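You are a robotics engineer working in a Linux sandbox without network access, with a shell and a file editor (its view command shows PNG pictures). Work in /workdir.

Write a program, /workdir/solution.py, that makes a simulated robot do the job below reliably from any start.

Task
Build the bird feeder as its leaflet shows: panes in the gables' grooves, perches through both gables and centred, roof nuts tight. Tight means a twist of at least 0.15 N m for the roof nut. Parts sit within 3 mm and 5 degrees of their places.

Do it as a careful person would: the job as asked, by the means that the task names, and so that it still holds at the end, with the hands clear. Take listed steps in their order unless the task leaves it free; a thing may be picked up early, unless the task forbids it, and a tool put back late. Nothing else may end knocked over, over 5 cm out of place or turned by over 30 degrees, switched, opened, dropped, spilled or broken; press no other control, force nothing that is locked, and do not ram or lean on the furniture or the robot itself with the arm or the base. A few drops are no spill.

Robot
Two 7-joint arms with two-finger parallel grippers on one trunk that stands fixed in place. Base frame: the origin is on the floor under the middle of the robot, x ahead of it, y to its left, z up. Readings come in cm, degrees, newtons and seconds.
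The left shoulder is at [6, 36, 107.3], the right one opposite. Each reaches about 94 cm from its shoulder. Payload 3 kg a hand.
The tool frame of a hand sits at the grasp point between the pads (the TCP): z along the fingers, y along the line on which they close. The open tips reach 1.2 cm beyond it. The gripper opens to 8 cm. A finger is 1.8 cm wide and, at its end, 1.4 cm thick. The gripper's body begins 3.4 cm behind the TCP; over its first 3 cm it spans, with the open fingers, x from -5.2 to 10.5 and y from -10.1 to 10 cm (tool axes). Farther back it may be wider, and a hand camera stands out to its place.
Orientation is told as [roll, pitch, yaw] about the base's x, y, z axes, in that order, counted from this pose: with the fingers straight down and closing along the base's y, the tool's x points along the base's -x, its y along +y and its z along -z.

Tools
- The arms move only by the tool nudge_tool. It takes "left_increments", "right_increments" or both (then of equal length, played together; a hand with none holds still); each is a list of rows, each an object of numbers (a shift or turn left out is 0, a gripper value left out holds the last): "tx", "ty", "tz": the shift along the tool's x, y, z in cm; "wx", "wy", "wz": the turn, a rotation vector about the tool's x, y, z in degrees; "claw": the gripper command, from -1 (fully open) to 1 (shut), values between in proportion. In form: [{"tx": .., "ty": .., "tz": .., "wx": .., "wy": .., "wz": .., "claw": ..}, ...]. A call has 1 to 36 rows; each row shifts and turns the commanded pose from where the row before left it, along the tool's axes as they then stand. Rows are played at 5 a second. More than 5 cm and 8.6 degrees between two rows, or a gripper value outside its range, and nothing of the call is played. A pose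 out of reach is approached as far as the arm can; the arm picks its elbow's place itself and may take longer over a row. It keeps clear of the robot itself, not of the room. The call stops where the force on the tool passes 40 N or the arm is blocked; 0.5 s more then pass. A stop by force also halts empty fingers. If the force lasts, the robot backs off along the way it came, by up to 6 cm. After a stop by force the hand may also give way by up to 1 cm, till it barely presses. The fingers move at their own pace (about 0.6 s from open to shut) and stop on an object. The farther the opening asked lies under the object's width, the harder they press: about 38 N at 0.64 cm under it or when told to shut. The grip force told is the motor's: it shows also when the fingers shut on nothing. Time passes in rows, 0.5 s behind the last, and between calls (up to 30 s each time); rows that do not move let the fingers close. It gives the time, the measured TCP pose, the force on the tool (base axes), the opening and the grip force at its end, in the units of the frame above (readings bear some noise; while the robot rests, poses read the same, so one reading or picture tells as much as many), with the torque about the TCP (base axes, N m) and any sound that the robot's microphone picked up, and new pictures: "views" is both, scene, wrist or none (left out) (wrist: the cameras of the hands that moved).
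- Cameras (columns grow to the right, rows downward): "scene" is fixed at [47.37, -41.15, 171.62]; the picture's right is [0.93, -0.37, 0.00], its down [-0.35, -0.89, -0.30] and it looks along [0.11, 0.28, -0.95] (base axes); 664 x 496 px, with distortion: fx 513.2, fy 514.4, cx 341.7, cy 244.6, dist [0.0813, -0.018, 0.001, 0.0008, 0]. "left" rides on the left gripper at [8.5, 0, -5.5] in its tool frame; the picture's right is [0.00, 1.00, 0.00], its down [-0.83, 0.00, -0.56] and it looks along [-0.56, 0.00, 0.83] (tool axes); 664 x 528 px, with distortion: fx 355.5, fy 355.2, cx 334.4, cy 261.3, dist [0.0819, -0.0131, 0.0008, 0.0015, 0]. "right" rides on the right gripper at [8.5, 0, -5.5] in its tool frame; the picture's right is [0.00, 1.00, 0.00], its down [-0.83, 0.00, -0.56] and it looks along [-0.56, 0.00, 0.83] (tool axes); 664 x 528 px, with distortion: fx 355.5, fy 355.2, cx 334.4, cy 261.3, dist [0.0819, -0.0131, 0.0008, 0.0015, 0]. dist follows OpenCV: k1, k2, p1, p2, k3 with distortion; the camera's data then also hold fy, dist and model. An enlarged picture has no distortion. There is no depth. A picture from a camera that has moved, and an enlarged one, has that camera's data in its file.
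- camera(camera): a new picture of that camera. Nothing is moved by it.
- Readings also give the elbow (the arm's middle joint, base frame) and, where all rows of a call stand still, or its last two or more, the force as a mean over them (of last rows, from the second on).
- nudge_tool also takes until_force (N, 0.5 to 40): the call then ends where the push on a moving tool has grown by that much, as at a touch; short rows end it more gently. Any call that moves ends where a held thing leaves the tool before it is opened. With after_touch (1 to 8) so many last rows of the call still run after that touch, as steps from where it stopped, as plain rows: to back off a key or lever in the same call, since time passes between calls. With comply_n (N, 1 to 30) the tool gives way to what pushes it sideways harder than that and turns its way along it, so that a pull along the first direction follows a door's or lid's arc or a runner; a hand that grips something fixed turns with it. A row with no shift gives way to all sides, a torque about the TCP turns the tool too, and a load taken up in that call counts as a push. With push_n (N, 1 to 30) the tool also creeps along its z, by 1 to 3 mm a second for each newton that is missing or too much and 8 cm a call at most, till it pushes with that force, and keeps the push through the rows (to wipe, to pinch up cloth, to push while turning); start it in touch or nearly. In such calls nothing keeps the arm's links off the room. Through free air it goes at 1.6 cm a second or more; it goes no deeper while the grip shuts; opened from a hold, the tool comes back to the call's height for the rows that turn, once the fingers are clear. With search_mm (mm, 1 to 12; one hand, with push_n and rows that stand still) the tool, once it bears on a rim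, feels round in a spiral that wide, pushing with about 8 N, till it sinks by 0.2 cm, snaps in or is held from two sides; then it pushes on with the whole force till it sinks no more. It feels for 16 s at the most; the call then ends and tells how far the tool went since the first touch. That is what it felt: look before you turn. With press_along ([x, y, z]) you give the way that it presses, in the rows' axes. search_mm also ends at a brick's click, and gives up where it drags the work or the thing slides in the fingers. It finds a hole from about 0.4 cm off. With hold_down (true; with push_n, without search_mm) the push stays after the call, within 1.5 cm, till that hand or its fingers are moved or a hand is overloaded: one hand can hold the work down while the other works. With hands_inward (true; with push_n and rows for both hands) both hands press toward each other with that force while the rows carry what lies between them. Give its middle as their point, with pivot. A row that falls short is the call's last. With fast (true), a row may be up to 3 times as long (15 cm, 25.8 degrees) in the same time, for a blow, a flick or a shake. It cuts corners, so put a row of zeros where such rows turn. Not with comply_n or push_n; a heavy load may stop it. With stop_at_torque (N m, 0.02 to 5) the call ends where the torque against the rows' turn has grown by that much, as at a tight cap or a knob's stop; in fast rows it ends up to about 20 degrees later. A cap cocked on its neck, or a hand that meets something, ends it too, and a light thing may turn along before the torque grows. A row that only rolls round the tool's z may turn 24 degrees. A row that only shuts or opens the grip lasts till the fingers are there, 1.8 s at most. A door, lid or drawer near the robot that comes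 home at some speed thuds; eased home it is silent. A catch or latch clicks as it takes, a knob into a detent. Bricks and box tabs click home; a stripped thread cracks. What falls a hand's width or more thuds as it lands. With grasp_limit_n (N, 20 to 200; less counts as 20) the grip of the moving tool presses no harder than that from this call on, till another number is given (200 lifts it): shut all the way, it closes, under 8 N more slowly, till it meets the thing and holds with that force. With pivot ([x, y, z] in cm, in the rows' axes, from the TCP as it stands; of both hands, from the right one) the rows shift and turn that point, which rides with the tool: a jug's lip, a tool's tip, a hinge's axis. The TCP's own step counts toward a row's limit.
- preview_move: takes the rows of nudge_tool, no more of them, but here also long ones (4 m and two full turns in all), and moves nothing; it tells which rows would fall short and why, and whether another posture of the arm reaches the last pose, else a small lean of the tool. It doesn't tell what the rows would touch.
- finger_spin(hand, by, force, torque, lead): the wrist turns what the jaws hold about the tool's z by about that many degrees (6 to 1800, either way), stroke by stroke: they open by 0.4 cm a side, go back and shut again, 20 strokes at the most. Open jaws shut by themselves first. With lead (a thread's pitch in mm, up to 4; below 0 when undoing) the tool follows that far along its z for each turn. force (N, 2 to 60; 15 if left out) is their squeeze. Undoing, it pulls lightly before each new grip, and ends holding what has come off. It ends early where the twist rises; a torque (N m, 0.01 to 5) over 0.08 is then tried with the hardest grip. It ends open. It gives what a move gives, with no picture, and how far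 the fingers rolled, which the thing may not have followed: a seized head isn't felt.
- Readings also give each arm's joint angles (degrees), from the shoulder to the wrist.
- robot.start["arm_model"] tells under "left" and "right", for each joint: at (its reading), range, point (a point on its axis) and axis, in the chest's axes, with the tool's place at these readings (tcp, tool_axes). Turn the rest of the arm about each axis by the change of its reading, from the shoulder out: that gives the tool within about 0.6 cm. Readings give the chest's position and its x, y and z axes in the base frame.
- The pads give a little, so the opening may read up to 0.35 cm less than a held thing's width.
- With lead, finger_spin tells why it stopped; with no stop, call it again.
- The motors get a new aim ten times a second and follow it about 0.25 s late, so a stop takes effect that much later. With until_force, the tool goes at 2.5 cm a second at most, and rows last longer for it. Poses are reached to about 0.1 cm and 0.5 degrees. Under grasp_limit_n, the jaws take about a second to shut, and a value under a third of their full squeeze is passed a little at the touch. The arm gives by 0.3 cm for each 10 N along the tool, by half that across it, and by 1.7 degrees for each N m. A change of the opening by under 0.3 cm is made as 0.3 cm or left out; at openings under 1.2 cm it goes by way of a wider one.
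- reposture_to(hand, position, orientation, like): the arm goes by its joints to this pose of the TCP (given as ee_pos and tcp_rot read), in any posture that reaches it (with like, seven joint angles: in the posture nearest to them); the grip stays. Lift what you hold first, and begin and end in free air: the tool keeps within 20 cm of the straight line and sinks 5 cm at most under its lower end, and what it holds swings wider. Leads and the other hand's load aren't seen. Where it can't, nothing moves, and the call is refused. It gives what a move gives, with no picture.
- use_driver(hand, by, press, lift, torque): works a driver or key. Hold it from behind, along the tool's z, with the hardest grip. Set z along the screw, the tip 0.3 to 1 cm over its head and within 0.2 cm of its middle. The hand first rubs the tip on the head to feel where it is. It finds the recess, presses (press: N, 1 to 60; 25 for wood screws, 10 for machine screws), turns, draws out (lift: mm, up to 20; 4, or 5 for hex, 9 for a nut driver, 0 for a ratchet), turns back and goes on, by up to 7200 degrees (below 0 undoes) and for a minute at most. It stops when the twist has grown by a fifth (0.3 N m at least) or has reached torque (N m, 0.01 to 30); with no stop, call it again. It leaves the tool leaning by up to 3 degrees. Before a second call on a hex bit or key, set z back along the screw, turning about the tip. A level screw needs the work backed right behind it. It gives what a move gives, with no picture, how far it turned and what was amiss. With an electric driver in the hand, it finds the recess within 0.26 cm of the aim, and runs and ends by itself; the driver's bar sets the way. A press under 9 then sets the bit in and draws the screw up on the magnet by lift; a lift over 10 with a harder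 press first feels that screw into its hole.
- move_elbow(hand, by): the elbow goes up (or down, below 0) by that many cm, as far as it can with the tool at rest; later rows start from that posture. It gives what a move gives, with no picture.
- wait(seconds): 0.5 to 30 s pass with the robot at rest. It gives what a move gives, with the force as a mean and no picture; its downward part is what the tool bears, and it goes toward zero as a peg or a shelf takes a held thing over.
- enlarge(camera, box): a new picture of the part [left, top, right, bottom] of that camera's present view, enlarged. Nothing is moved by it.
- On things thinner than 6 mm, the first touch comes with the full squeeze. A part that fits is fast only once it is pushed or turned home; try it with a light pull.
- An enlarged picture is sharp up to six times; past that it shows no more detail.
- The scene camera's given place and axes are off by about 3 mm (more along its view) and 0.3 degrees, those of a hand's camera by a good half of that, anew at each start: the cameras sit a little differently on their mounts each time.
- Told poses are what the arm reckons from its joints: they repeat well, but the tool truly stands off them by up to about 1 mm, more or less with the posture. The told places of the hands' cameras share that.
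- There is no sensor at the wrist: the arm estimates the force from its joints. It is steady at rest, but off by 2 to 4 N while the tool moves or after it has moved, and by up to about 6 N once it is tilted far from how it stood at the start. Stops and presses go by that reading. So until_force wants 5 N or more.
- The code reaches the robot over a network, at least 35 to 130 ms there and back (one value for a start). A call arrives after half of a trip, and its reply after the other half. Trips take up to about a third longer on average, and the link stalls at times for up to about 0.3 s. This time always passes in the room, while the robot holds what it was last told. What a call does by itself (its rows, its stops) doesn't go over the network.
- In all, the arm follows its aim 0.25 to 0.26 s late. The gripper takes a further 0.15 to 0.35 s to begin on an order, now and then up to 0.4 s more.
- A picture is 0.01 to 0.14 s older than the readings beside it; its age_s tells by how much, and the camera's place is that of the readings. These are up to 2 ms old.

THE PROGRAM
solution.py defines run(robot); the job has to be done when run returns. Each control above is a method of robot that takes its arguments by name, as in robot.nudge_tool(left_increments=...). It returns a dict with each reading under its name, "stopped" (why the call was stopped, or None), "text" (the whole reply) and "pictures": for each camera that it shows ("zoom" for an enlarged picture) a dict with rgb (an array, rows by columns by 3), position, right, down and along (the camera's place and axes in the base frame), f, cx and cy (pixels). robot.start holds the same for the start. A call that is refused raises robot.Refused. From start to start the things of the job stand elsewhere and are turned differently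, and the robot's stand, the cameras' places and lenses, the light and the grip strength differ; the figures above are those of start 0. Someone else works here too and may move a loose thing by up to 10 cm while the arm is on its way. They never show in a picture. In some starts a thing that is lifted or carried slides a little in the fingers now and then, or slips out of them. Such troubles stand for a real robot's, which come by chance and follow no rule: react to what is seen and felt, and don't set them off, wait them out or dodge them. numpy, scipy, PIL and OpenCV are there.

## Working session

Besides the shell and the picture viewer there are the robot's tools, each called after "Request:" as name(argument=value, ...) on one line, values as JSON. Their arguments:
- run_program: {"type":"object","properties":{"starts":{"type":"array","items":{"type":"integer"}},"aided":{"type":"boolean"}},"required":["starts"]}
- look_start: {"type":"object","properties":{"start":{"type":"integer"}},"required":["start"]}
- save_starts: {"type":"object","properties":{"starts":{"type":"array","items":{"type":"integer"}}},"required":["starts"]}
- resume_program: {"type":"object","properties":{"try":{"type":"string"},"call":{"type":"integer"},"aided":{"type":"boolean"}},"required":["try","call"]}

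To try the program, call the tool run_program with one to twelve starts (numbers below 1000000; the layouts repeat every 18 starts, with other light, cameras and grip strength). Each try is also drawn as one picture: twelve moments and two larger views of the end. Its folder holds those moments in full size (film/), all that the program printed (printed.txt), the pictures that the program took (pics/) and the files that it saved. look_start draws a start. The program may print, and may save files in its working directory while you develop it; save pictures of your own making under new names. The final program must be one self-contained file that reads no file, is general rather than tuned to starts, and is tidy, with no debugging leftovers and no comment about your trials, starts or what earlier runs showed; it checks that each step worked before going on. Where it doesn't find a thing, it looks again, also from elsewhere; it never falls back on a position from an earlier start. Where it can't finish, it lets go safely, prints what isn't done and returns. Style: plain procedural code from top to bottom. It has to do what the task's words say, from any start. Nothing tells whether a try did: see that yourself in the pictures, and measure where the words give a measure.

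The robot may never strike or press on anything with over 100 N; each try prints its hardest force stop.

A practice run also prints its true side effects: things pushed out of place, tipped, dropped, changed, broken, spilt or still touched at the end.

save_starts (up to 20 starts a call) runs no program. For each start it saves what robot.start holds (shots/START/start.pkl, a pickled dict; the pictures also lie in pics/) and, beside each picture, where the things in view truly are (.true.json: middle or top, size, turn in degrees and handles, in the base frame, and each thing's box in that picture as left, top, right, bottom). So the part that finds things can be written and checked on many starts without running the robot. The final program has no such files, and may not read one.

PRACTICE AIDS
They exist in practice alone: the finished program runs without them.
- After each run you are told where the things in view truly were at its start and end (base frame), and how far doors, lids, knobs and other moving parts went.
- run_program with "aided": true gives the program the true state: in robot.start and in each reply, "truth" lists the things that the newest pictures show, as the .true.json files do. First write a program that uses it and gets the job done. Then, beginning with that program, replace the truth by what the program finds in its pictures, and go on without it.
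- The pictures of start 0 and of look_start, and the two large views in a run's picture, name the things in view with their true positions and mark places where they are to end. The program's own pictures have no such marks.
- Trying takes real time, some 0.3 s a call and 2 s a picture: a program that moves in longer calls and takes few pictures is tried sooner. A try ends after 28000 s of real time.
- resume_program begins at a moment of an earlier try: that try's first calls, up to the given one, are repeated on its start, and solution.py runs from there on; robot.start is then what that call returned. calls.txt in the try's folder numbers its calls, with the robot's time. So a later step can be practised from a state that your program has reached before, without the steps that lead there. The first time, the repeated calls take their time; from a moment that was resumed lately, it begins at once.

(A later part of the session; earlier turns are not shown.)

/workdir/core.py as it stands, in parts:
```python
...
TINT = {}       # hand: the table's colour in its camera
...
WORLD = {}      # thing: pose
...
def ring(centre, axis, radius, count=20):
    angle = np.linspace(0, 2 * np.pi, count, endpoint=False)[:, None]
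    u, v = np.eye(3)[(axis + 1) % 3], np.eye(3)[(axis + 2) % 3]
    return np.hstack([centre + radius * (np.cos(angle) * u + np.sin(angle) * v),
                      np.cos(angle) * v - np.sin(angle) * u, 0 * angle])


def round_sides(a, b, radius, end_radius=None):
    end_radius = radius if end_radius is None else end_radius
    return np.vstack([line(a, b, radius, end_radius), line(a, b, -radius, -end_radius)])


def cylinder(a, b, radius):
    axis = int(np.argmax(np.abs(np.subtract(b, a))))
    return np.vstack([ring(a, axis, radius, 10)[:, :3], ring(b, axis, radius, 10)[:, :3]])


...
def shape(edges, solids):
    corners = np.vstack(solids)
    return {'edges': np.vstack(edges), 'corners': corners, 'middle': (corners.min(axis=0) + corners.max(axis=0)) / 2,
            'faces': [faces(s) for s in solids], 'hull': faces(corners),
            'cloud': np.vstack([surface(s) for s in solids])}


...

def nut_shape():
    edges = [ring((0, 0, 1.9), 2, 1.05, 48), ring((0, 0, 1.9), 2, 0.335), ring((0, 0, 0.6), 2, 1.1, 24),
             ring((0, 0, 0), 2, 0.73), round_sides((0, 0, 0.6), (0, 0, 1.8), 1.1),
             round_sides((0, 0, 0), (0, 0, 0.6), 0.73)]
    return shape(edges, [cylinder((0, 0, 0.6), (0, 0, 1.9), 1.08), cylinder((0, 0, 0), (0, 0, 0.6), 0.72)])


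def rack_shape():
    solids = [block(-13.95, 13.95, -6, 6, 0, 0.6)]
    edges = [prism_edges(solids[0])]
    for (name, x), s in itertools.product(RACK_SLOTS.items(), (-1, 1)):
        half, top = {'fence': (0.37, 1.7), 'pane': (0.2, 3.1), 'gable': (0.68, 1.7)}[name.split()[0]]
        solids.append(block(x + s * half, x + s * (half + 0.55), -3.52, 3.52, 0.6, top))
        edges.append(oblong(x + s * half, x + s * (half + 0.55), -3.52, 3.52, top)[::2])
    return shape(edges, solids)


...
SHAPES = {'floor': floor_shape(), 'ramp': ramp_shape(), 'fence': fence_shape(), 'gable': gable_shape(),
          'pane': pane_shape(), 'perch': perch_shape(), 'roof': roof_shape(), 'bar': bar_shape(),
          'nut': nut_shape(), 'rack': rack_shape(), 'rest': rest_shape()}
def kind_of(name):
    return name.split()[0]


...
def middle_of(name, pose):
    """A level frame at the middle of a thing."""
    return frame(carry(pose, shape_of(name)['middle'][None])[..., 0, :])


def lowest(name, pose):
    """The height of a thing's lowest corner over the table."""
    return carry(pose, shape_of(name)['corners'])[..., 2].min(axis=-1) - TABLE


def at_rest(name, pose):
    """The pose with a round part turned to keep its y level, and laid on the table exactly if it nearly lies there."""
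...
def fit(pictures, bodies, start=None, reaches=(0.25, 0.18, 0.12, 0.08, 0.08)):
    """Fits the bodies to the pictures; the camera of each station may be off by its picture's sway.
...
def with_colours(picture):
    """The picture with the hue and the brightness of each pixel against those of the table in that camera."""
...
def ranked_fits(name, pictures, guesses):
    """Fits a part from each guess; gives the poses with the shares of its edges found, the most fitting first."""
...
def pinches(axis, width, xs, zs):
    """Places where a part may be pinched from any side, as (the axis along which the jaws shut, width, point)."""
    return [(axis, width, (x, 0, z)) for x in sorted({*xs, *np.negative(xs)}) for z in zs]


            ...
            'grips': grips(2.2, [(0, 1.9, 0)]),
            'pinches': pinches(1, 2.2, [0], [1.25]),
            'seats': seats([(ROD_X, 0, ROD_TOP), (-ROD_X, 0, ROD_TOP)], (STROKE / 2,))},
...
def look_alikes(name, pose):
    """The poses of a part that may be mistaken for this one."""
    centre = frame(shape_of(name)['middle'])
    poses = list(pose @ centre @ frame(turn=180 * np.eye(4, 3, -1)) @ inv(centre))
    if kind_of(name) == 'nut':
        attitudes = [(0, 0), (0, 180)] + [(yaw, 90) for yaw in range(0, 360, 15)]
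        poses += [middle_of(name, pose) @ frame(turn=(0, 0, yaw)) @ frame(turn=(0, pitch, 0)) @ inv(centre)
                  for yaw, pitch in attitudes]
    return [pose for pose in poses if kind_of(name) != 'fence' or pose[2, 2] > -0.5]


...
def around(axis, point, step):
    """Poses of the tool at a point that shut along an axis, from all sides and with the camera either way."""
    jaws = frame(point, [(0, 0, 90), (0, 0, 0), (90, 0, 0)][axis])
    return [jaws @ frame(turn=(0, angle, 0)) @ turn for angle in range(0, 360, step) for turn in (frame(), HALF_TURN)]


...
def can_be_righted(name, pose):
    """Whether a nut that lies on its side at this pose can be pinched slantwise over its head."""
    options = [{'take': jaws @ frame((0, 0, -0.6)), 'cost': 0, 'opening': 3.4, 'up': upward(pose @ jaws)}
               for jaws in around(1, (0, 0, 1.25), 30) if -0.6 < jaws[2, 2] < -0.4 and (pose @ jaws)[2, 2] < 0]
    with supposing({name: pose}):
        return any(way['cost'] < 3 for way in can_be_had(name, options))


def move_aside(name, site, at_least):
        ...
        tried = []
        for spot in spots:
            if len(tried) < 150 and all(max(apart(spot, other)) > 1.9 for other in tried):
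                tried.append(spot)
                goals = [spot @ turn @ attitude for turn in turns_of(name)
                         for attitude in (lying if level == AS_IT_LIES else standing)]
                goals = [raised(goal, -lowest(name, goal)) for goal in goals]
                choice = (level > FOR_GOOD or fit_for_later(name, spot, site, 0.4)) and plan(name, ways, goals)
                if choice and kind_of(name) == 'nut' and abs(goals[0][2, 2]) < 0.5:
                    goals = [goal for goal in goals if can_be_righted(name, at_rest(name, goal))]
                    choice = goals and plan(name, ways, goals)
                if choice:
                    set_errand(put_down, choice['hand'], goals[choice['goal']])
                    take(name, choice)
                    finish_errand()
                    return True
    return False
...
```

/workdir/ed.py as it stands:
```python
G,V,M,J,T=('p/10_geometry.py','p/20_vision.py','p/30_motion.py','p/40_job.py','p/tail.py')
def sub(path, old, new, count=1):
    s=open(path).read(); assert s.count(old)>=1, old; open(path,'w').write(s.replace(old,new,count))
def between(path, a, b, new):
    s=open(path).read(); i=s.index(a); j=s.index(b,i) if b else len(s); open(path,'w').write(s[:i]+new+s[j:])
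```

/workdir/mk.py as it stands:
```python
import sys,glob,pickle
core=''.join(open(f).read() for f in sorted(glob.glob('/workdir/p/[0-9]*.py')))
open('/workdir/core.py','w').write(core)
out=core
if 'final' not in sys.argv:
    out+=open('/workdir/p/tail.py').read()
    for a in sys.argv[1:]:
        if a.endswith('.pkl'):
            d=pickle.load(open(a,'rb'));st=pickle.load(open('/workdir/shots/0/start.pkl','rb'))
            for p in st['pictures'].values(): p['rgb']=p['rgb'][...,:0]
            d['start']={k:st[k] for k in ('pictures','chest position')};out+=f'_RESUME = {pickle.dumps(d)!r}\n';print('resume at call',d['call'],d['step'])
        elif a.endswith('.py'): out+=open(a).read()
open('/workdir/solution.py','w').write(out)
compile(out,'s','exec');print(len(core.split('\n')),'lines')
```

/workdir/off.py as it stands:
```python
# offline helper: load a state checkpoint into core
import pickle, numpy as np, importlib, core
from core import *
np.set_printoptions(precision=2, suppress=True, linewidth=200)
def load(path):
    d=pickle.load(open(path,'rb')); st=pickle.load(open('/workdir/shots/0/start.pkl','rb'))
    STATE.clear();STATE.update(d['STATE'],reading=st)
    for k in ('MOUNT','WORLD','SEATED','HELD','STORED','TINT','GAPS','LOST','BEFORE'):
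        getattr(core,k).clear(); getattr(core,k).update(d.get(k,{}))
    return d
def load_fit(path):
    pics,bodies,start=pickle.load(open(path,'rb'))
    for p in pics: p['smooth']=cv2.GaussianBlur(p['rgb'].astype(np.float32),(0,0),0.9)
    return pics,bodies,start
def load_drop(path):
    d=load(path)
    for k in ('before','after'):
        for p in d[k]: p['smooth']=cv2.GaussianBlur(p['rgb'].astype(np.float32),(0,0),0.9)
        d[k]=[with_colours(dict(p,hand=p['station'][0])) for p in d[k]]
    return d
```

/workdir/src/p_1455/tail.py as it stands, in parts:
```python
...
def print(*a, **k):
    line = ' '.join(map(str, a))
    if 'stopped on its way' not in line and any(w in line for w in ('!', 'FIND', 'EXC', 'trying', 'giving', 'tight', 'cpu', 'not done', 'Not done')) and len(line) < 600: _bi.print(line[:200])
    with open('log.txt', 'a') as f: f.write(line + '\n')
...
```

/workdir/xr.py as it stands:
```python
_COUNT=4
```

```bash
cd /workdir && cat p/20_vision.py
```

```text
# ---------------------------------------------------------------- fitting shapes to pictures
# A body is a rigid group whose pose is sought: (names, pivot, spread). The spread tells how far it may be
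# off, as shifts along and turns about the pivot's axes.

def pixels(picture, local):
    """Where points that are given in the camera's frame lie in its picture."""
    return local[..., :2] / np.maximum(local[..., 2:], 0.5) * picture['f'] + (picture['cx'], picture['cy'])


def spots_of(picture, points):
    """Where points that are given in the base frame lie in a picture."""
    return pixels(picture, carry(inv(picture['pose']), points))


def project(picture, edges, to_camera):
    """Pixel, unit normal and place in the camera's frame of each edge sample."""
    local = carry(to_camera, edges[:, :3])
    along = edges[:, 3:6] @ np.swapaxes(to_camera[..., :3, :3], -1, -2)
    across = unit(np.cross(along, local))
    local = local + across * edges[:, 6:]
    return pixels(picture, local), unit(across[..., :2]), local


def inside(picture, spots, border=3):
    """Which spots lie within the picture."""
    height, width = picture['rgb'].shape[:2]
    return np.all((spots > border) & (spots < (width - 1 - border, height - 1 - border)), axis=-1)


def lookup(image, spots):
    """The image's values at the spots."""
    rows = np.clip(np.rint(spots[..., 1]), 0, image.shape[0] - 1).astype(int)
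    return image[rows, np.clip(np.rint(spots[..., 0]), 0, image.shape[1] - 1).astype(int)]


def behind(points, eye, pose, solids, margin):
    """Which points the convex solids, grown by the margin, hide from the eye."""
    back = inv(pose)
    points, eye = carry(back, points), carry(back, eye[None])
    hidden = np.zeros(len(points), bool)
    for planes in solids:
        height = points @ planes[:, :3].T + planes[:, 3] - margin
        rise = (eye - points) @ planes[:, :3].T + 1e-9
        cross = -height / rise
        hidden |= np.where(rise < 0, cross, 0).max(axis=1).clip(0) < np.where(rise > 0, cross, 1).min(axis=1).clip(0, 1)
    return hidden


def in_sight(picture, points, poses, name=None):
    """Which points of a thing, or of the table, are in the picture and hidden neither by a thing nor by a hand."""
    eye = picture['pose'][:3, 3]
    local = carry(inv(picture['pose']), points)
    seen = inside(picture, pixels(picture, local)) & (local[:, 2] > 2)
    blinds = [(pose, shape_of(other)['faces'], -0.02 if other == name else 0.02) for other, pose in poses.items()
              if name is None or kind_of(other) != 'pane']
    for blind in blinds + picture['blinds']:
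        seen[seen] = ~behind(points[seen], eye, *blind)
    return seen


def visible_edges(picture, name, poses):
    """Those edge samples of a thing that the picture should show."""
    edges = shape_of(name)['edges']
    local = project(picture, edges, inv(picture['pose']) @ poses[name])[2]
    steep = np.abs(np.sum(unit(local) * (edges[:, 3:6] @ (inv(picture['pose']) @ poses[name])[:3, :3].T), axis=1))
    return edges[in_sight(picture, carry(picture['pose'], local), poses, name) & (steep < 0.97)]


def moved_edges(edges, pose):
    return np.hstack([carry(pose, edges[:, :3]), edges[:, 3:6] @ pose[:3, :3].T, edges[:, 6:]])


def edge_field(picture, blur):
    """The direction of the picture's edges as a doubled angle, weak and strong ones alike."""
    gx, gy = (cv2.Sobel(picture['smooth'], cv2.CV_32F, *order, scale=1 / 8) for order in ((1, 0), (0, 1)))
    field = np.dstack([(gx * gx - gy * gy).sum(axis=2), (2 * gx * gy).sum(axis=2)])
    return cv2.GaussianBlur(field / (norm(field)[..., None] + 25), (0, 0), max(blur, 0.7))


def agreement(picture, edges, poses, blur):
    """How well the edges lie on the picture's for each of many poses; blur is in cm."""
    edges = edges[::len(edges) // 220 + 1]
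    spots, normal, local = project(picture, edges, inv(picture['pose']) @ poses)
    field = lookup(edge_field(picture, blur * picture['f'] / max(np.median(local[0, :, 2]), 5)), spots)
    nx, ny = normal[..., 0], normal[..., 1]
    alike = field[..., 0] * (nx * nx - ny * ny) + field[..., 1] * 2 * nx * ny
    return np.mean(alike * inside(picture, spots), axis=-1)


def rough_offset(pictures, body, poses):
    """The body's most likely offset, from random trials in a shrinking range."""
    names, pivot, spread = body
    views = [(p, np.vstack([moved_edges(visible_edges(p, n, poses), inv(pivot) @ poses[n]) for n in names]))
             for p in pictures]
    views = [(p, edges) for p, edges in views if len(edges) > 10]
    best = np.zeros((1, 6))
    for width, count in ((1, 900), (0.4, 450), (0.15, 300)) if views else ():
        trials = best[RANDOM.integers(len(best), size=count)] + RANDOM.normal(size=(count, 6)) * spread * width
        trials[:len(best)] = best
        moves = pivot @ frame(trials[:, :3], trials[:, 3:])
        score = sum(agreement(p, edges, moves, 0.03 + 0.2 * width * max(spread[:3])) * len(edges) ** 0.5
                    for p, edges in views)
        best = trials[np.argsort(-score * (1 - 0.005 * np.sum((trials / spread) ** 2, axis=1)))[:5]]
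    return best[0]


def aligned(picture, names, spread=0.25):
    """The picture with its camera shifted so that it shows the things where they are known to be."""
    body = names, frame(WORLD[names[0]][:3, 3]), np.repeat((spread, 0.01), 3)
    return dict(picture, pose=shifted(picture['pose'], -rough_offset([picture], body, WORLD)[:3]))


def nearest_edges(picture, spots, normal, reach):
    """For each spot the offset along its normal to the best edge within reach (pixels), and its strength."""
    steps = np.arange(-reach - 2, reach + 2.01, 0.5)
    profile = 0
    for aside in (-2, 0, 2):
        at = (spots + aside * normal[:, ::-1] * (1, -1))[:, None] + normal[:, None] * steps[:, None]
        profile = profile + cv2.remap(picture['smooth'], at.astype(np.float32), None, cv2.INTER_CUBIC,
                                      borderMode=cv2.BORDER_REPLICATE) / 3
    slope = norm(profile[:, 2:] - profile[:, :-2])
    before, here, after, steps = slope[:, :-2], slope[:, 1:-1], slope[:, 2:], steps[2:-2]
    merit = np.where((here >= before) & (here > after), np.sqrt(here) * np.exp(-1.5 * (steps / reach) ** 2), 0)
    pick = np.arange(len(spots)), merit.argmax(axis=1)
    bend = np.minimum(before[pick] - 2 * here[pick] + after[pick], -1e-6)
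    offset = steps[pick[1]] + np.clip(0.25 * (before[pick] - after[pick]) / bend, -0.5, 0.5)
    return offset, np.where(merit[pick] > 0, here[pick], 0)


def match_edges(picture, name, poses, reach):
    """A thing's visible edge samples with the picture's edge that each belongs to and its weight."""
    edges = visible_edges(picture, name, poses)
    if len(edges) < 3:
        return None
    spots, normal, local = project(picture, edges, inv(picture['pose']) @ poses[name])
    scale = picture['f'] / np.median(local[:, 2])
    offset, strength = nearest_edges(picture, spots, normal, max(reach * scale, 2))
    return {'edges': edges, 'spots': spots + normal * offset[:, None], 'normal': normal,
            'weight': np.clip((strength - 2) / 6, 0, 1),
            'hit': (np.abs(offset) < max(0.04 * scale, 0.9)) & (strength > 3.5)}


def fit(pictures, bodies, start=None, reaches=(0.25, 0.18, 0.12, 0.08, 0.08)):
    """Fits the bodies to the pictures; the camera of each station may be off by its picture's sway.

    Gives the poses of all things, the share of each thing's edges that was found, and the cameras' offsets.
    """
    start = dict(WORLD if start is None else start)
    bodies = [(names, pivot, np.array(spread, float)) for names, pivot, spread in bodies]
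    sways = {p['station']: p['sway'] for p in pictures}
    slots = {station: len(bodies) + i for i, station in enumerate(sways)}
    spread = np.concatenate([body[2] for body in bodies]
                            + [np.repeat(sway, 3) * (1, 1, 2, 1, 1, 1) for sway in sways.values()])
    offsets = np.zeros((len(spread) // 6, 6))
    offsets[:len(bodies)] = [rough_offset(pictures, body, start) for body in bodies]

    def placed():
        moves, poses = frame(offsets[:, :3], offsets[:, 3:]), dict(start)
        for move, (names, pivot, _) in zip(moves, bodies):
            poses.update({name: pivot @ move @ inv(pivot) @ start[name] for name in names})
        return poses, [dict(p, pose=p['pose'] @ moves[slots[p['station']]]) for p in pictures], moves

    for reach in reaches:
        poses, views, moves = placed()
        matches = [(v, b, name, match_edges(view, name, poses, reach))
                   for v, view in enumerate(views) for b, body in enumerate(bodies) for name in body[0]]
        matches = [match for match in matches if match[3]]
        for _ in range(3):
            poses, views, moves = placed()
            stiffness, pull = np.diag(spread ** -2), -offsets.ravel() / spread ** 2
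            for v, b, name, match in matches:
                to_camera = inv(views[v]['pose'])
                spots, _, local = project(views[v], match['edges'], to_camera @ poses[name])
                miss = np.sum((match['spots'] - spots) * match['normal'], axis=1) * local[:, 2] / views[v]['f']
                way = np.column_stack([match['normal'], -np.sum(match['normal'] * local[:, :2], axis=1) / local[:, 2]])
                axes = to_camera @ bodies[b][1] @ moves[b]
                lever = np.radians(np.cross(local - axes[:3, 3], way))
                change = np.zeros((len(miss),) + offsets.shape)
                change[:, b] = np.hstack([way @ axes[:3, :3], lever @ axes[:3, :3]])
                change[:, slots[views[v]['station']]] = -np.hstack([way, np.radians(np.cross(local, way))])
                change = change.reshape(len(miss), -1)
                weight = match['weight'] / (1 + (miss / (reach / 4)) ** 2) / 0.05 ** 2
                stiffness += change.T @ (change * weight[:, None])
                pull += change.T @ (miss * weight)
            offsets += np.linalg.solve(stiffness, pull).reshape(-1, 6)
    poses, views, moves = placed()
    found = {}
    for name in (name for body in bodies for name in body[0]):
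        hits = np.concatenate([[]] + [match['hit'] for _, _, other, match in matches if other == name])
        found[name] = hits.sum() / max(len(hits), 30)
    return poses, found, {station: moves[slot] for station, slot in slots.items()}


def surest_fit(pictures, name, pivot, spreads, others):
    """Fits a part beside a body of other things, with ever wider spreads while many of its edges stay unfound."""
    best = None
    for spread in spreads:
        result = fit(pictures, [([name], pivot, spread), others])
        best = result if best is None or result[1][name] > best[1][name] + 0.03 else best
        if best[1][name] > 0.9:
            break
    return best


# ---------------------------------------------------------------- finding things on the table

CELL = 0.5
GRID = np.stack(np.meshgrid(np.arange(38, 104, CELL), np.arange(-72, 36, CELL), [TABLE], indexing='ij'), -1)[:, :, 0]

# Hue against the table's, as the logarithms of red and of blue over green.
HUES = {'floor': (0.34, -0.53), 'ramp': (0.37, -0.6), 'gable': (0.37, -0.57), 'perch': (0.42, -0.5),
        'roof': (0.8, -0.35), 'bar': (0.14, -0.21), 'nut': (0.28, -0.85), 'fence': (-0.2, -0.07),
        'pane': (0, -0.2), 'rack': (0.15, -0.32), 'rest': (0.18, -0.32)}


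def with_colours(picture):
    """The picture with the hue and the brightness of each pixel against those of the table in that camera."""
    level = np.log(picture['smooth'] + 8)
    colour = np.dstack([level[..., [0, 2]] - level[..., [1]], level.mean(axis=2)])
    if picture['hand'] not in TINT:
        spots = spots_of(picture, GRID.reshape(-1, 3))
        samples = lookup(colour, spots[inside(picture, spots)])
        blueness = samples[:, 1] - samples[:, 0]
        TINT[picture['hand']] = np.median(samples[blueness > np.percentile(blueness, 95) - 0.1], axis=0)
    colour -= TINT[picture['hand']]
    return dict(picture, hue=colour[..., :2], light=colour[..., 2])


def map_table(pictures):
    """Notes the outline of the table top."""
    bare = np.zeros(GRID.shape[:2], np.uint8)
    for picture in pictures:
        spots = spots_of(picture, GRID)
        bare |= inside(picture, spots) & (norm(lookup(picture['hue'], spots)) < 0.1)
    count, labels, stats, _ = cv2.connectedComponentsWithStats(cv2.morphologyEx(bare, cv2.MORPH_OPEN, np.ones((3, 3))))
    if count < 2 or stats[1:, 4].max() < 1500:
        raise Trouble('the table is not seen')
    top = np.zeros_like(bare)
    cv2.fillConvexPoly(top, cv2.convexHull(cv2.findNonZero(np.uint8(labels == 1 + stats[1:, 4].argmax()))), 1)
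    STATE['top'] = top > 0
    STATE['back'] = GRID[top > 0, 0].max()
    STATE['rim'] = cv2.distanceTransform(top, cv2.DIST_L2, 5) * CELL


def map_clutter(pictures):
    """Notes what stands on the table and has no part in the job, and the leaflets that lean behind it."""
    bare, covered = np.zeros((2,) + GRID.shape[:2], bool)
    for picture in pictures:
        seen = in_sight(picture, GRID.reshape(-1, 3), WORLD).reshape(bare.shape)
        plain = norm(lookup(picture['hue'], spots_of(picture, GRID))) < 0.13
        bare |= seen & plain
        covered |= seen & ~plain
    clutter = cv2.morphologyEx(np.uint8(covered & ~bare & (STATE['rim'] > 1)), cv2.MORPH_OPEN, np.ones((6, 6))) > 0
    clutter = [GRID[::2, ::2][clutter[::2, ::2]] + (0, 0, z) for z in (0.5, 3, 5.5, 8.3)]
    back_edge = GRID[GRID[..., 0] == STATE['back']][::3]
    STATE['clutter'] = np.vstack(clutter + [back_edge + (0.5 + 0.45 * z, 0, z) for z in np.arange(0, 30, 1.5)])


def colour_map(picture, name):
    """How well each pixel's hue suits the thing; what belongs to known things, or has not changed, counts less."""
    suits = np.exp(-np.sum((np.maximum(picture['hue'], -0.9) - HUES[kind_of(name)]) ** 2, axis=-1) / 0.16 ** 2)
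    if name == 'bar':       # grey like the leaflet's paper, but dark
        suits *= picture['light'] < 0.2
    taken = np.zeros(suits.shape, np.uint8)
    for other, pose in WORLD.items():
        corners = shape_of(other)['corners'][:8 if other == 'floor' else None]
        spots = spots_of(picture, carry(pose, corners))
        if norm(np.subtract(HUES[kind_of(other)], HUES[kind_of(name)])) < 0.3:
            cv2.fillConvexPoly(taken, cv2.convexHull(np.rint(spots).astype(np.int32)), 1)
    changed = picture.get('changed', 0)
    suits = np.maximum(suits * np.where(taken, 0.25, 1), changed * (0.3 + 0.7 * suits))
    for corners in picture['fingers']:
        cv2.fillConvexPoly(suits, cv2.convexHull(np.rint(pixels(picture, corners)).astype(np.int32)), 0)
    return np.pad(suits[1:-1, 1:-1], 1).astype(np.float32)


def likely_poses(group, pictures):
    """The best few poses for a group, each with the share of it that has the right hue there.

    The group maps names to poses in a frame that lies on the table top.
    """
    above = {'pose': raised(DOWN, 200), 'f': 1, 'cx': 9, 'cy': 9, 'rgb': np.zeros((19, 19)), 'blinds': []}
    edges = np.vstack([moved_edges(visible_edges(above, name, group), pose) for name, pose in group.items()])
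    marks = {}
    for name, pose in group.items():
        cloud = cloud_of(name, pose)
        cloud = cloud[in_sight(above, cloud, group, name) & (cloud[:, 2] < (8 if len(group) == 1 else 16))]
        if len(cloud) > 5:
            middle = pose[:3, 3] if kind_of(name) == 'perch' else cloud.mean(axis=0)
            marks[name] = (0.85 * cloud + 0.15 * middle)[RANDOM.permutation(len(cloud))[:max(36 // len(group), 6)]]
    every = np.vstack(list(marks.values()))
    stride = 1 if np.ptp(every[:, :2], axis=0).min() < 6 else 2
    cells = GRID[::stride, ::stride][STATE['rim'][::stride, ::stride] > 0.9]
    turns = yawed(np.arange(0, 360, np.clip(25 * stride / np.abs(every[:, :2]).max(), 4, 30)))
    found = []
    for picture in pictures:
        suits = {name: colour_map(picture, name) for name in marks}
        wide = cv2.dilate(np.max(list(suits.values()), axis=0), np.ones((int(picture['f'] / 25) | 1,) * 2))
        near = cells[lookup(wide, spots_of(picture, cells + (0, 0, every[:, 2].mean()))) > 0.3]
        if not len(near):
            continue
        centres, colour = carry(inv(picture['pose']), near)[:, None], np.zeros((len(turns), len(near)))
        for (i, turn), (name, some) in itertools.product(enumerate(turns), marks.items()):
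            spots = pixels(picture, centres + carry(turn, some) @ picture['pose'][:3, :3])
            colour[i] += lookup(suits[name], spots).sum(axis=1) / len(every)
        best = np.unravel_index(np.argsort(-colour, axis=None)[:4000], colour.shape)
        poses = frame(near[best[1]]) @ turns[best[0]]
        found += zip(agreement(picture, edges, poses, 0.2 * stride) * (0.2 + colour[best]), colour[best], poses)
    found.sort(key=lambda entry: -entry[0])
    chosen = []
    for score, colour, pose in found[:2000]:
        if len(chosen) < 4 and score > 0.5 * found[0][0] and all(apart(pose, other)[0] > 1.2 for _, other in chosen):
            chosen.append((colour, pose))
    return chosen


def changes(picture, before):
    """How much each pixel differs from an earlier picture that was taken from the same place."""
    square = np.array([(x, y, TABLE) for x in (55, 85) for y in (-40, 10)])
    warp = cv2.getPerspectiveTransform(*(np.float32(spots_of(p, square)) for p in (before, picture)))
    old, new = (np.dstack([p['hue'], 0.4 * p['light']]).astype(np.float32) for p in (before, picture))
    old = cv2.warpPerspective(old, warp, old.shape[1::-1], borderMode=cv2.BORDER_REPLICATE)
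    difference = cv2.morphologyEx(norm(new - old), cv2.MORPH_OPEN, np.ones((4, 4)))
    return np.clip(difference / 0.1 - 0.5, 0, 1)


def changed_places(name, pictures):
    """Points over the table where something like the part has newly appeared."""
    points = np.vstack([GRID[::2, ::2][STATE['top'][::2, ::2]] + (0, 0, z) for z in (0.5, 2, 4, 7)])
    blur, votes = 1 + 1.5 * np.median(np.ptp(shape_of(name)['corners'], axis=0)), np.zeros(len(points))
    for picture in pictures:
        spots = spots_of(picture, points)
        votes += lookup(cv2.GaussianBlur(colour_map(picture, name) * picture.get('changed', 0), (0, 0), blur), spots)
    return points[votes > max(0.5 * votes.max(), 0.15)]


def any_way_up(name, places, count=6000):
    """Random poses of a part with its middle at one of the places."""
    turns = Rotation.random(count, RANDOM).as_rotvec(degrees=True)
    return frame(places[RANDOM.integers(len(places), size=count)], turns) @ frame(-shape_of(name)['middle'])


def improved(name, pictures, poses):
    """The best few poses of a part that come of improving the better of many guesses in ever smaller steps."""
    shape = shape_of(name)
    centre, size = frame(shape['middle']), np.ptp(shape['corners'], axis=0).max()
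    marks = 0.85 * shape['cloud'][RANDOM.integers(len(shape['cloud']), size=40)] + 0.15 * shape['middle']
    edges, maps = shape['edges'][::len(shape['edges']) // 90 + 1], [colour_map(picture, name) for picture in pictures]

    def merit(poses, blur):
        poses[:, 2, 3] -= np.minimum(lowest(name, poses), 0)
        total = 0
        for picture, suits in zip(pictures, maps):
            local = carry(inv(picture['pose']) @ poses, marks)
            spots = pixels(picture, local)
            depth = local[..., 2:].mean(axis=1, keepdims=True)
            spread = (spots - spots.mean(axis=1, keepdims=True)) * depth / picture['f']
            area = np.abs(np.linalg.det(np.swapaxes(spread, 1, 2) @ spread)) ** 0.2
            total += area * (0.15 + lookup(suits, spots).mean(axis=1)) * (0.05 + agreement(picture, edges, poses, blur))
        return total

    score = merit(poses, 0.05 * size)
    for keep, width in ((100, 1), (70, 0.7), (50, 0.5), (35, 0.35), (25, 0.25), (16, 0.15), (12, 0.1), (8, 0.05)):
        steps = RANDOM.normal(size=(keep, 3000 // keep, 6)) * width * RANDOM.uniform(0.3, 1, (keep, 3000 // keep, 1))
        steps[:, 0] = 0
        steps = frame(steps.reshape(-1, 6)[:, :3] * (0.3 + size / 10), steps.reshape(-1, 6)[:, 3:] * 22)
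        trials = np.repeat(poses[np.argsort(-score)[:keep]], 3000 // keep, axis=0) @ centre @ steps @ inv(centre)
        scores = merit(trials, 0.04 + 0.04 * size * width).reshape(keep, -1)
        poses, score = trials.reshape(keep, -1, 4, 4)[np.arange(keep), scores.argmax(axis=1)], scores.max(axis=1)
    return list(poses[np.argsort(-score)[:3]])


def ranked_fits(name, pictures, guesses):
    """Fits a part from each guess; gives the poses with the shares of its edges found, the most fitting first."""
    maps, results = [colour_map(picture, name) for picture in pictures], []
    needed = 0.08 if kind_of(name) == 'nut' else 0.2        # of its hue; brass glares and mirrors
    for guess in guesses:
        body = [name], middle_of(name, guess), (0.2, 0.2, 0.2, 2, 2, 2)
        poses, found, sways = fit(pictures, [body], {**WORLD, name: guess})
        cloud, hits, colours = cloud_of(name, poses[name]), [[]], [[0]]
        for picture, suits in zip(pictures, maps):
            view = dict(picture, pose=picture['pose'] @ sways[picture['station']])
            match = match_edges(view, name, poses, 0.08)
            hits.append(match['hit'] * (1 + match['weight']) - 1 if match else [])
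            colours.append(lookup(suits, spots_of(view, cloud[in_sight(view, cloud, poses, name)])))
        colour = np.concatenate(colours).mean()
        results.append((np.concatenate(hits).sum() * (0.3 + colour), found[name] * (colour > needed), poses[name]))
    return [(pose, share) for _, share, pose in sorted(results, key=lambda result: -result[0])]
```

View /workdir/runs/059_start162/best023.jpg

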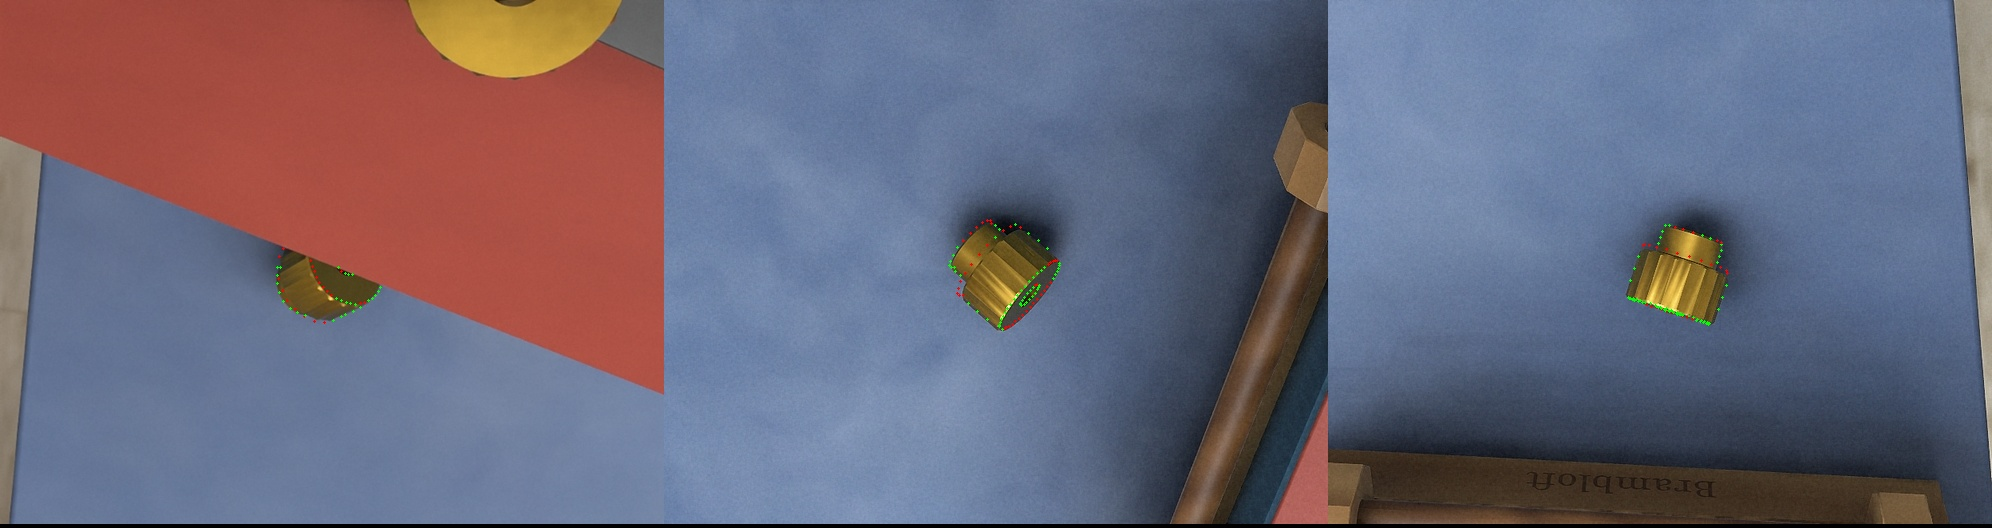

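```bash
cd /workdir && cat > t45.py <<'EOF'
from off import *
import core, glob, time
cases=[]
def ld(f):
    name,pics,guesses,world,tint=pickle.load(open(f,'rb')); TINT.clear(); TINT.update(tint)
    for p in pics: p['smooth']=cv2.GaussianBlur(p['rgb'].astype(np.float32),(0,0),0.9)
    pics=[with_colours(p) for p in pics]
    return name,pics,guesses,world
for f in ['059_start162/best023','059_start162/best027','058_start151/best127','058_start151/best131','058_start151/best135','058_start151/best119','058_start162/best121']:
    name,pics,guesses,world=ld('runs/'+f+'.pkl'); WORLD.clear(); WORLD.update(world)
    pose,share=ranked_fits(name,pics,guesses)[0]
    cases.append((name,pics,pose,world)); print(f,share,pose[:3,2])
def nut(z0=0,zc=0.6,zt=1.9,rc=0.73,rh=1.1,rt=1.05,rl=1.1):
    edges = [ring((0, 0, zt), 2, rt, 48), ring((0, 0, zt), 2, 0.335), ring((0, 0, zc), 2, rl, 24),
             ring((0, 0, z0), 2, rc), round_sides((0, 0, zc), (0, 0, zt-0.1), rh),
             round_sides((0, 0, z0), (0, 0, zc), rc)]
    return shape(edges, [cylinder((0, 0, zc), (0, 0, zt), rh-0.02), cylinder((0, 0, z0), (0, 0, zc), rc-0.01)])
def score(**k):
    SHAPES['nut']=nut(**k); r=[]
    for name,pics,pose,world in cases:
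        r.append(np.mean([fit(pics,[([name],middle_of(name,pose),(0.1,0.1,0.1,2,2,2))],{**world,name:pose})[1][name] for _ in range(2)]))
    print(k,np.array(r),round(np.mean(r),3)); return np.mean(r)
for zc in (0.6,0.7,0.75,0.8,0.9): score(zc=zc)
for z0 in (-0.1,0.1): score(zc=0.8,z0=z0)
for rc in (0.65,0.69,0.77): score(zc=0.8,rc=rc)
for rh in (1.04,1.07): score(zc=0.8,rh=rh,rl=rh)
for rt in (1.0,1.09): score(zc=0.8,rt=rt)
EOF
python t45.py
```

```text
059_start162/best023 0.8242677824267782 [0.44 0.74 0.51]
059_start162/best027 0.8312236286919831 [0.45 0.74 0.51]
058_start151/best127 0.8673835125448028 [-0.78  0.63  0.  ]
058_start151/best131 0.8 [-0.5   0.87 -0.  ]
058_start151/best135 0.8421052631578947 [-0.51  0.86 -0.  ]
058_start151/best119 0.8341463414634146 [-0.01 -0.46 -0.89]
058_start162/best121 0.9236363636363636 [-0.01  0.    1.  ]
{'zc': 0.6} [0.83 0.82 0.86 0.8  0.83 0.83 0.93] 0.844
{'zc': 0.7} [0.94 0.91 0.96 0.95 0.94 0.88 0.97] 0.938
{'zc': 0.75} [0.92 0.91 0.93 0.91 0.91 0.84 0.98] 0.914
{'zc': 0.8} [0.85 0.83 0.89 0.87 0.84 0.82 0.97] 0.866
{'zc': 0.9} [0.85 0.83 0.88 0.85 0.86 0.78 0.92] 0.852
{'zc': 0.8, 'z0': -0.1} [0.8  0.79 0.8  0.75 0.72 0.76 0.95] 0.795
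{'zc': 0.8, 'z0': 0.1} [0.84 0.84 0.86 0.86 0.85 0.82 0.96] 0.861
{'zc': 0.8, 'rc': 0.65} [0.83 0.86 0.88 0.83 0.85 0.71 0.95] 0.844
{'zc': 0.8, 'rc': 0.69} [0.84 0.85 0.88 0.83 0.81 0.82 0.96] 0.857
{'zc': 0.8, 'rc': 0.77} [0.78 0.78 0.83 0.8  0.8  0.75 0.96] 0.814
{'zc': 0.8, 'rh': 1.04, 'rl': 1.04} [0.8  0.8  0.8  0.8  0.81 0.81 0.84] 0.808
{'zc': 0.8, 'rh': 1.07, 'rl': 1.07} [0.83 0.81 0.86 0.84 0.82 0.84 0.94] 0.85
{'zc': 0.8, 'rt': 1.0} [0.78 0.79 0.88 0.87 0.85 0.83 0.76] 0.822
{'zc': 0.8, 'rt': 1.09} [0.84 0.84 0.88 0.85 0.83 0.84 0.9 ] 0.854
```

```bash
cd /workdir && python - <<'EOF'
s=open('t45.py').read()
s=s[:s.index('for zc in')]+'''score(zc=0.7)
for zc in (0.67,0.72): score(zc=zc)
for z0 in (-0.04,0.04,0.08): score(zc=0.7,z0=z0)
for rc in (0.68,0.70,0.72): score(zc=0.7,rc=rc)
for rh in (1.06,1.08): score(zc=0.7,rh=rh,rl=rh)
for rt in (1.03,1.07): score(zc=0.7,rt=rt)
'''
open('t45.py','w').write(s)
EOF
python t45.py | tail -13
```

```text
{'zc': 0.7} [0.94 0.91 0.96 0.95 0.95 0.87 0.97] 0.934
{'zc': 0.67} [0.9  0.89 0.92 0.92 0.93 0.85 0.96] 0.909
{'zc': 0.72} [0.93 0.93 0.96 0.93 0.9  0.86 0.97] 0.925
{'zc': 0.7, 'z0': -0.04} [0.9  0.87 0.89 0.9  0.88 0.83 0.97] 0.891
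{'zc': 0.7, 'z0': 0.04} [0.96 0.94 0.95 0.93 0.94 0.86 0.97] 0.935
{'zc': 0.7, 'z0': 0.08} [0.92 0.92 0.92 0.88 0.88 0.86 0.95] 0.904
{'zc': 0.7, 'rc': 0.68} [0.91 0.92 0.91 0.86 0.88 0.82 0.95] 0.896
{'zc': 0.7, 'rc': 0.7} [0.91 0.91 0.94 0.91 0.91 0.82 0.96] 0.911
{'zc': 0.7, 'rc': 0.72} [0.92 0.92 0.96 0.95 0.94 0.87 0.97] 0.934
{'zc': 0.7, 'rh': 1.06, 'rl': 1.06} [0.92 0.92 0.95 0.96 0.95 0.91 0.95] 0.935
{'zc': 0.7, 'rh': 1.08, 'rl': 1.08} [0.93 0.9  0.96 0.97 0.95 0.89 0.97] 0.939
{'zc': 0.7, 'rt': 1.03} [0.89 0.91 0.95 0.93 0.94 0.83 0.96] 0.917
{'zc': 0.7, 'rt': 1.07} [0.95 0.95 0.96 0.95 0.95 0.86 0.97] 0.941
```

```bash
cd /workdir && cat > e.py <<'EOF'
from ed import *
between(G, 'def nut_shape():', 'def rack_shape():', '''def nut_shape():
    edges = [ring((0, 0, 1.9), 2, 1.06, 48), ring((0, 0, 1.9), 2, 0.335), ring((0, 0, 0.7), 2, 1.09, 24),
             ring((0, 0, 0), 2, 0.73), round_sides((0, 0, 0.7), (0, 0, 1.8), 1.09),
             round_sides((0, 0, 0), (0, 0, 0.7), 0.73)]
    return shape(edges, [cylinder((0, 0, 0.7), (0, 0, 1.9), 1.08), cylinder((0, 0, 0), (0, 0, 0.7), 0.72)])


''')
sub(J, "attitudes = [(0, 0), (0, 180)] + [(yaw, 90) for yaw in range(0, 360, 15)]", "attitudes = [(0, 0), (0, 180)] + [(yaw, pitch) for yaw in range(0, 360, 15) for pitch in (62, 90)]")
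sub(J, "kind_of(name) == 'nut' and abs(goals[0][2, 2]) < 0.5:", "kind_of(name) == 'nut' and abs(goals[0][2, 2]) < 0.7:")
sub(J, "'pinches': pinches(1, 2.2, [0], [1.25]),", "'pinches': pinches(1, 2.2, [0], [1.3]),")
sub(J, "around(1, (0, 0, 1.25), 30)", "around(1, (0, 0, 1.3), 30)")
EOF
python e.py && python mk.py && cat > t46.py <<'EOF'
from off import *
import core, glob, time
def ld(f):
    name,pics,guesses,world,tint=pickle.load(open(f,'rb')); TINT.clear(); TINT.update(tint)
    for p in pics: p['smooth']=cv2.GaussianBlur(p['rgb'].astype(np.float32),(0,0),0.9)
    pics=[with_colours(p) for p in pics]
    return name,pics,guesses,world
for f in ['059_start162/best007','059_start162/best011','059_start162/best015','059_start162/best018','058_start162/best124','058_start162/best128','058_start151/best126','058_start151/best118']:
    name,pics,guesses,world=ld('runs/'+f+'.pkl'); WORLD.clear(); WORLD.update(world); t=time.time()
    pose,share=ranked_fits(name,pics,guesses)[0]; print(f,round(share,2),pose[:3,2],end=' -> ')
    r=ranked_fits(name,pics,look_alikes(name,pose)); pose,share=r[0]
    print(round(share,2),pose[:3,2],middle_of(name,pose)[:3,3],round(lowest(name,pose),2),np.array([s for _,s in r[1:5]]), at_rest(name,pose)[:3,2], round(time.time()-t,1))
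EOF
python t46.py
```

```text
2246 lines
059_start162/best007 0.57 [ 0.49 -0.71  0.5 ] -> 0.86 [0.46 0.73 0.5 ] [ 55.14 -19.71  75.24] 0.15 [0.91 0.73 0.55 0.55] [0.46 0.73 0.5 ] 30.8
059_start162/best011 0.63 [ 0.01  0.02 -1.  ] -> 0.91 [0.46 0.73 0.5 ] [ 55.21 -19.71  75.03] -0.06 [0.93 0.92 0.62 0.61] [0.46 0.73 0.5 ] 25.1
059_start162/best015 0.59 [ 0.    0.02 -1.  ] -> 0.96 [0.45 0.73 0.5 ] [ 55.23 -19.72  75.  ] -0.09 [0.97 0.95 0.62 0.56] [0.45 0.73 0.5 ] 23.0
059_start162/best018 0.59 [-0.01  0.04 -1.  ] -> 0.9 [0.46 0.73 0.5 ] [ 55.22 -19.71  75.02] -0.08 [0.93 0.89 0.61 0.6 ] [0.46 0.73 0.5 ] 21.8
058_start162/best124 0.63 [-0.91  0.39  0.15] -> 0.92 [0.44 0.74 0.51] [ 55.28 -19.72  75.08] -0.02 [0.73 0.71 0.62 0.64] [0.44 0.74 0.51] 16.3
058_start162/best128 0.63 [-0.91  0.39  0.16] -> 0.93 [0.44 0.74 0.51] [ 55.28 -19.75  75.12] 0.02 [0.66 0.63 0.62 0.6 ] [0.44 0.74 0.51] 16.4
058_start151/best126 0.54 [0.66 0.63 0.41] -> 0.98 [-0.78  0.63  0.  ] [ 64.23 -29.6   75.09] 0.01 [0.97 0.55 0.52 0.51] [-0.78  0.63  0.  ] 23.0
058_start151/best118 0.88 [ 0.01 -0.46 -0.89] -> 0.87 [ 0.01 -0.46 -0.89] [64.48 12.52 75.19] -0.14 [0.87 0.77 0.78 0.53] [ 0.01 -0.46 -0.89] 24.1
```

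```bash
cd /workdir && sed -i 's/for pitch in (62, 90)/for pitch in (60, 90)/' p/40_job.py && python mk.py runs/058_start162/state_slip728.pkl xr.py
```

```text
resume at call 728 nut 2
2246 lines
```

Request:
resume_program(try="058_start162", call=728)

```text
start 162: the program ran to its end; ended at 2849 s after 305 calls; force stops 0; side effects: none; picture: runs/060_start162/film.png
truly, at the start (base frame, cm): feeder floor middle [70.9, -15.2, 82.3], turned -81.0 degrees; gable middle [71.0, 6.6, 80.6], turned -10.0 degrees; seed fence middle [52.5, 9.7, 76.2], turned -100.0 degrees; window pane middle [61.1, 8.2, 78.1], turned -100.0 degrees; perch middle [54.4, -39.7, 75.6], turned -90.0 degrees; gable middle [76.9, 5.6, 80.6], turned -10.0 degrees; seed fence middle [56.7, 9.0, 76.2], turned -100.0 degrees; window pane middle [65.6, 7.5, 78.1], turned -100.0 degrees; perch middle [58.6, -39.7, 75.6], turned -90.0 degrees; seed ramp middle [64.4, -38.2, 75.0], turned -80.0 degrees; roof middle [76.4, -40.2, 76.6], turned -91.0 degrees; hanger bar middle [60.9, -18.6, 76.0], turned -85.0 degrees; roof nut middle [51.1, -21.2, 74.9], turned 27.0 degrees; roof nut middle [56.5, -25.8, 74.9], turned 74.0 degrees; board rack middle [64.7, 7.6, 75.5], turned -100.0 degrees; dowel rest middle [56.5, -39.7, 74.8], turned -90.0 degrees
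truly, at the end (base frame, cm): feeder floor middle [59.1, -8.1, 82.3], turned -14.0 degrees; gable middle [65.7, -9.7, 80.8], turned -14.0 degrees; seed fence middle [60.2, -3.6, 76.4], turned 166.0 degrees; window pane middle [58.4, -10.7, 81.9], turned 166.0 degrees; perch middle [60.6, -1.9, 77.7], turned -14.0 degrees; gable middle [52.5, -6.5, 80.8], turned 166.0 degrees; seed fence middle [58.0, -12.6, 76.4], turned 166.0 degrees; window pane middle [59.7, -5.6, 81.9], turned 166.0 degrees; perch middle [57.5, -14.4, 77.7], turned -14.0 degrees; seed ramp middle [59.1, -8.1, 77.0], turned -14.0 degrees; roof middle [59.1, -8.1, 86.1], turned -13.0 degrees; hanger bar middle [59.1, -8.1, 90.8], turned -13.0 degrees; roof nut middle [53.9, -20.1, 75.0], turned 117.0 degrees; roof nut middle [54.8, -7.1, 90.5], turned 44.0 degrees; apricot jam jar middle [58.5, -58.0, 77.3], turned -86.0 degrees; strawberry jam jar middle [58.5, -66.7, 77.3], turned -96.0 degrees
[1796s c741] FIND nut 2 [ 64.12 -28.1 ] -> (array([ 54.75, -20.46]), -121)
[1840s c745] ! dragged True nut 2 [0. 0. 0.]
the nut had to be drawn out first; trying again
[1851s c751] FIND floor [59.51 -7.16] -> (array([59.22, -8.09]), -14)
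[1883s c759] FIND nut 2 [ 54.75 -20.46] -> (array([ 54.77, -20.4 ]), -121)
the nut does not stand where it was put; trying again
[1977s c786] FIND nut 2 [ 53.86 -20.81] -> (array([ 53.94, -20.8 ]), -101)
the nut does not stand where it was put; trying again
[2064s c811] FIND nut 2 [ 53.86 -20.8 ] -> (array([ 54.01, -20.84]), -101)
the nut does not stand where it was put; trying again
[2151s c836] FIND nut 2 [ 53.86 -20.8 ] -> (array([ 53.97, -20.8 ]), -101)
the nut does not stand where it was put; trying again
[2246s c863] FIND nut 2 [ 53.86 -20.8 ] -> (array([ 53.93, -20.88]), -101)
the nut does not stand where it was put; trying again
[2339s c890] FIND nut 2 [ 53.86 -20.8 ] -> (array([ 53.98, -20.88]), -101)
the nut does not stand where it was put; trying again
[2433s c917] FIND nut 2 [ 53.86 -20.8 ] -> (array([ 53.95, -20.87]), -101)
the nut does not stand where it was put; trying again
[2522s c942] FIND nut 2 [ 53.86 -20.8 ] -> (array([ 53.82, -20.81]), -94)
the nut does not stand where it was put; trying again
[2609s c966] FIND nut 2 [ 56.85 -22.83] -> (array([ 57.07, -22.93]), -109)
the nut does not stand where it was put; trying again
[2702s c993] FIND nut 2 [ 53.86 -20.8 ] -> (array([ 53.95, -20.83]), -101)
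the nut does not stand where it was put; trying again
[2792s c1019] FIND nut 2 [ 53.86 -20.8 ] -> (array([ 53.91, -20.97]), -100)
Not done ['nut 2', 'nut 1', 'perch 1', 'perch 2']
cpu 870 end [2848s c1033]
```

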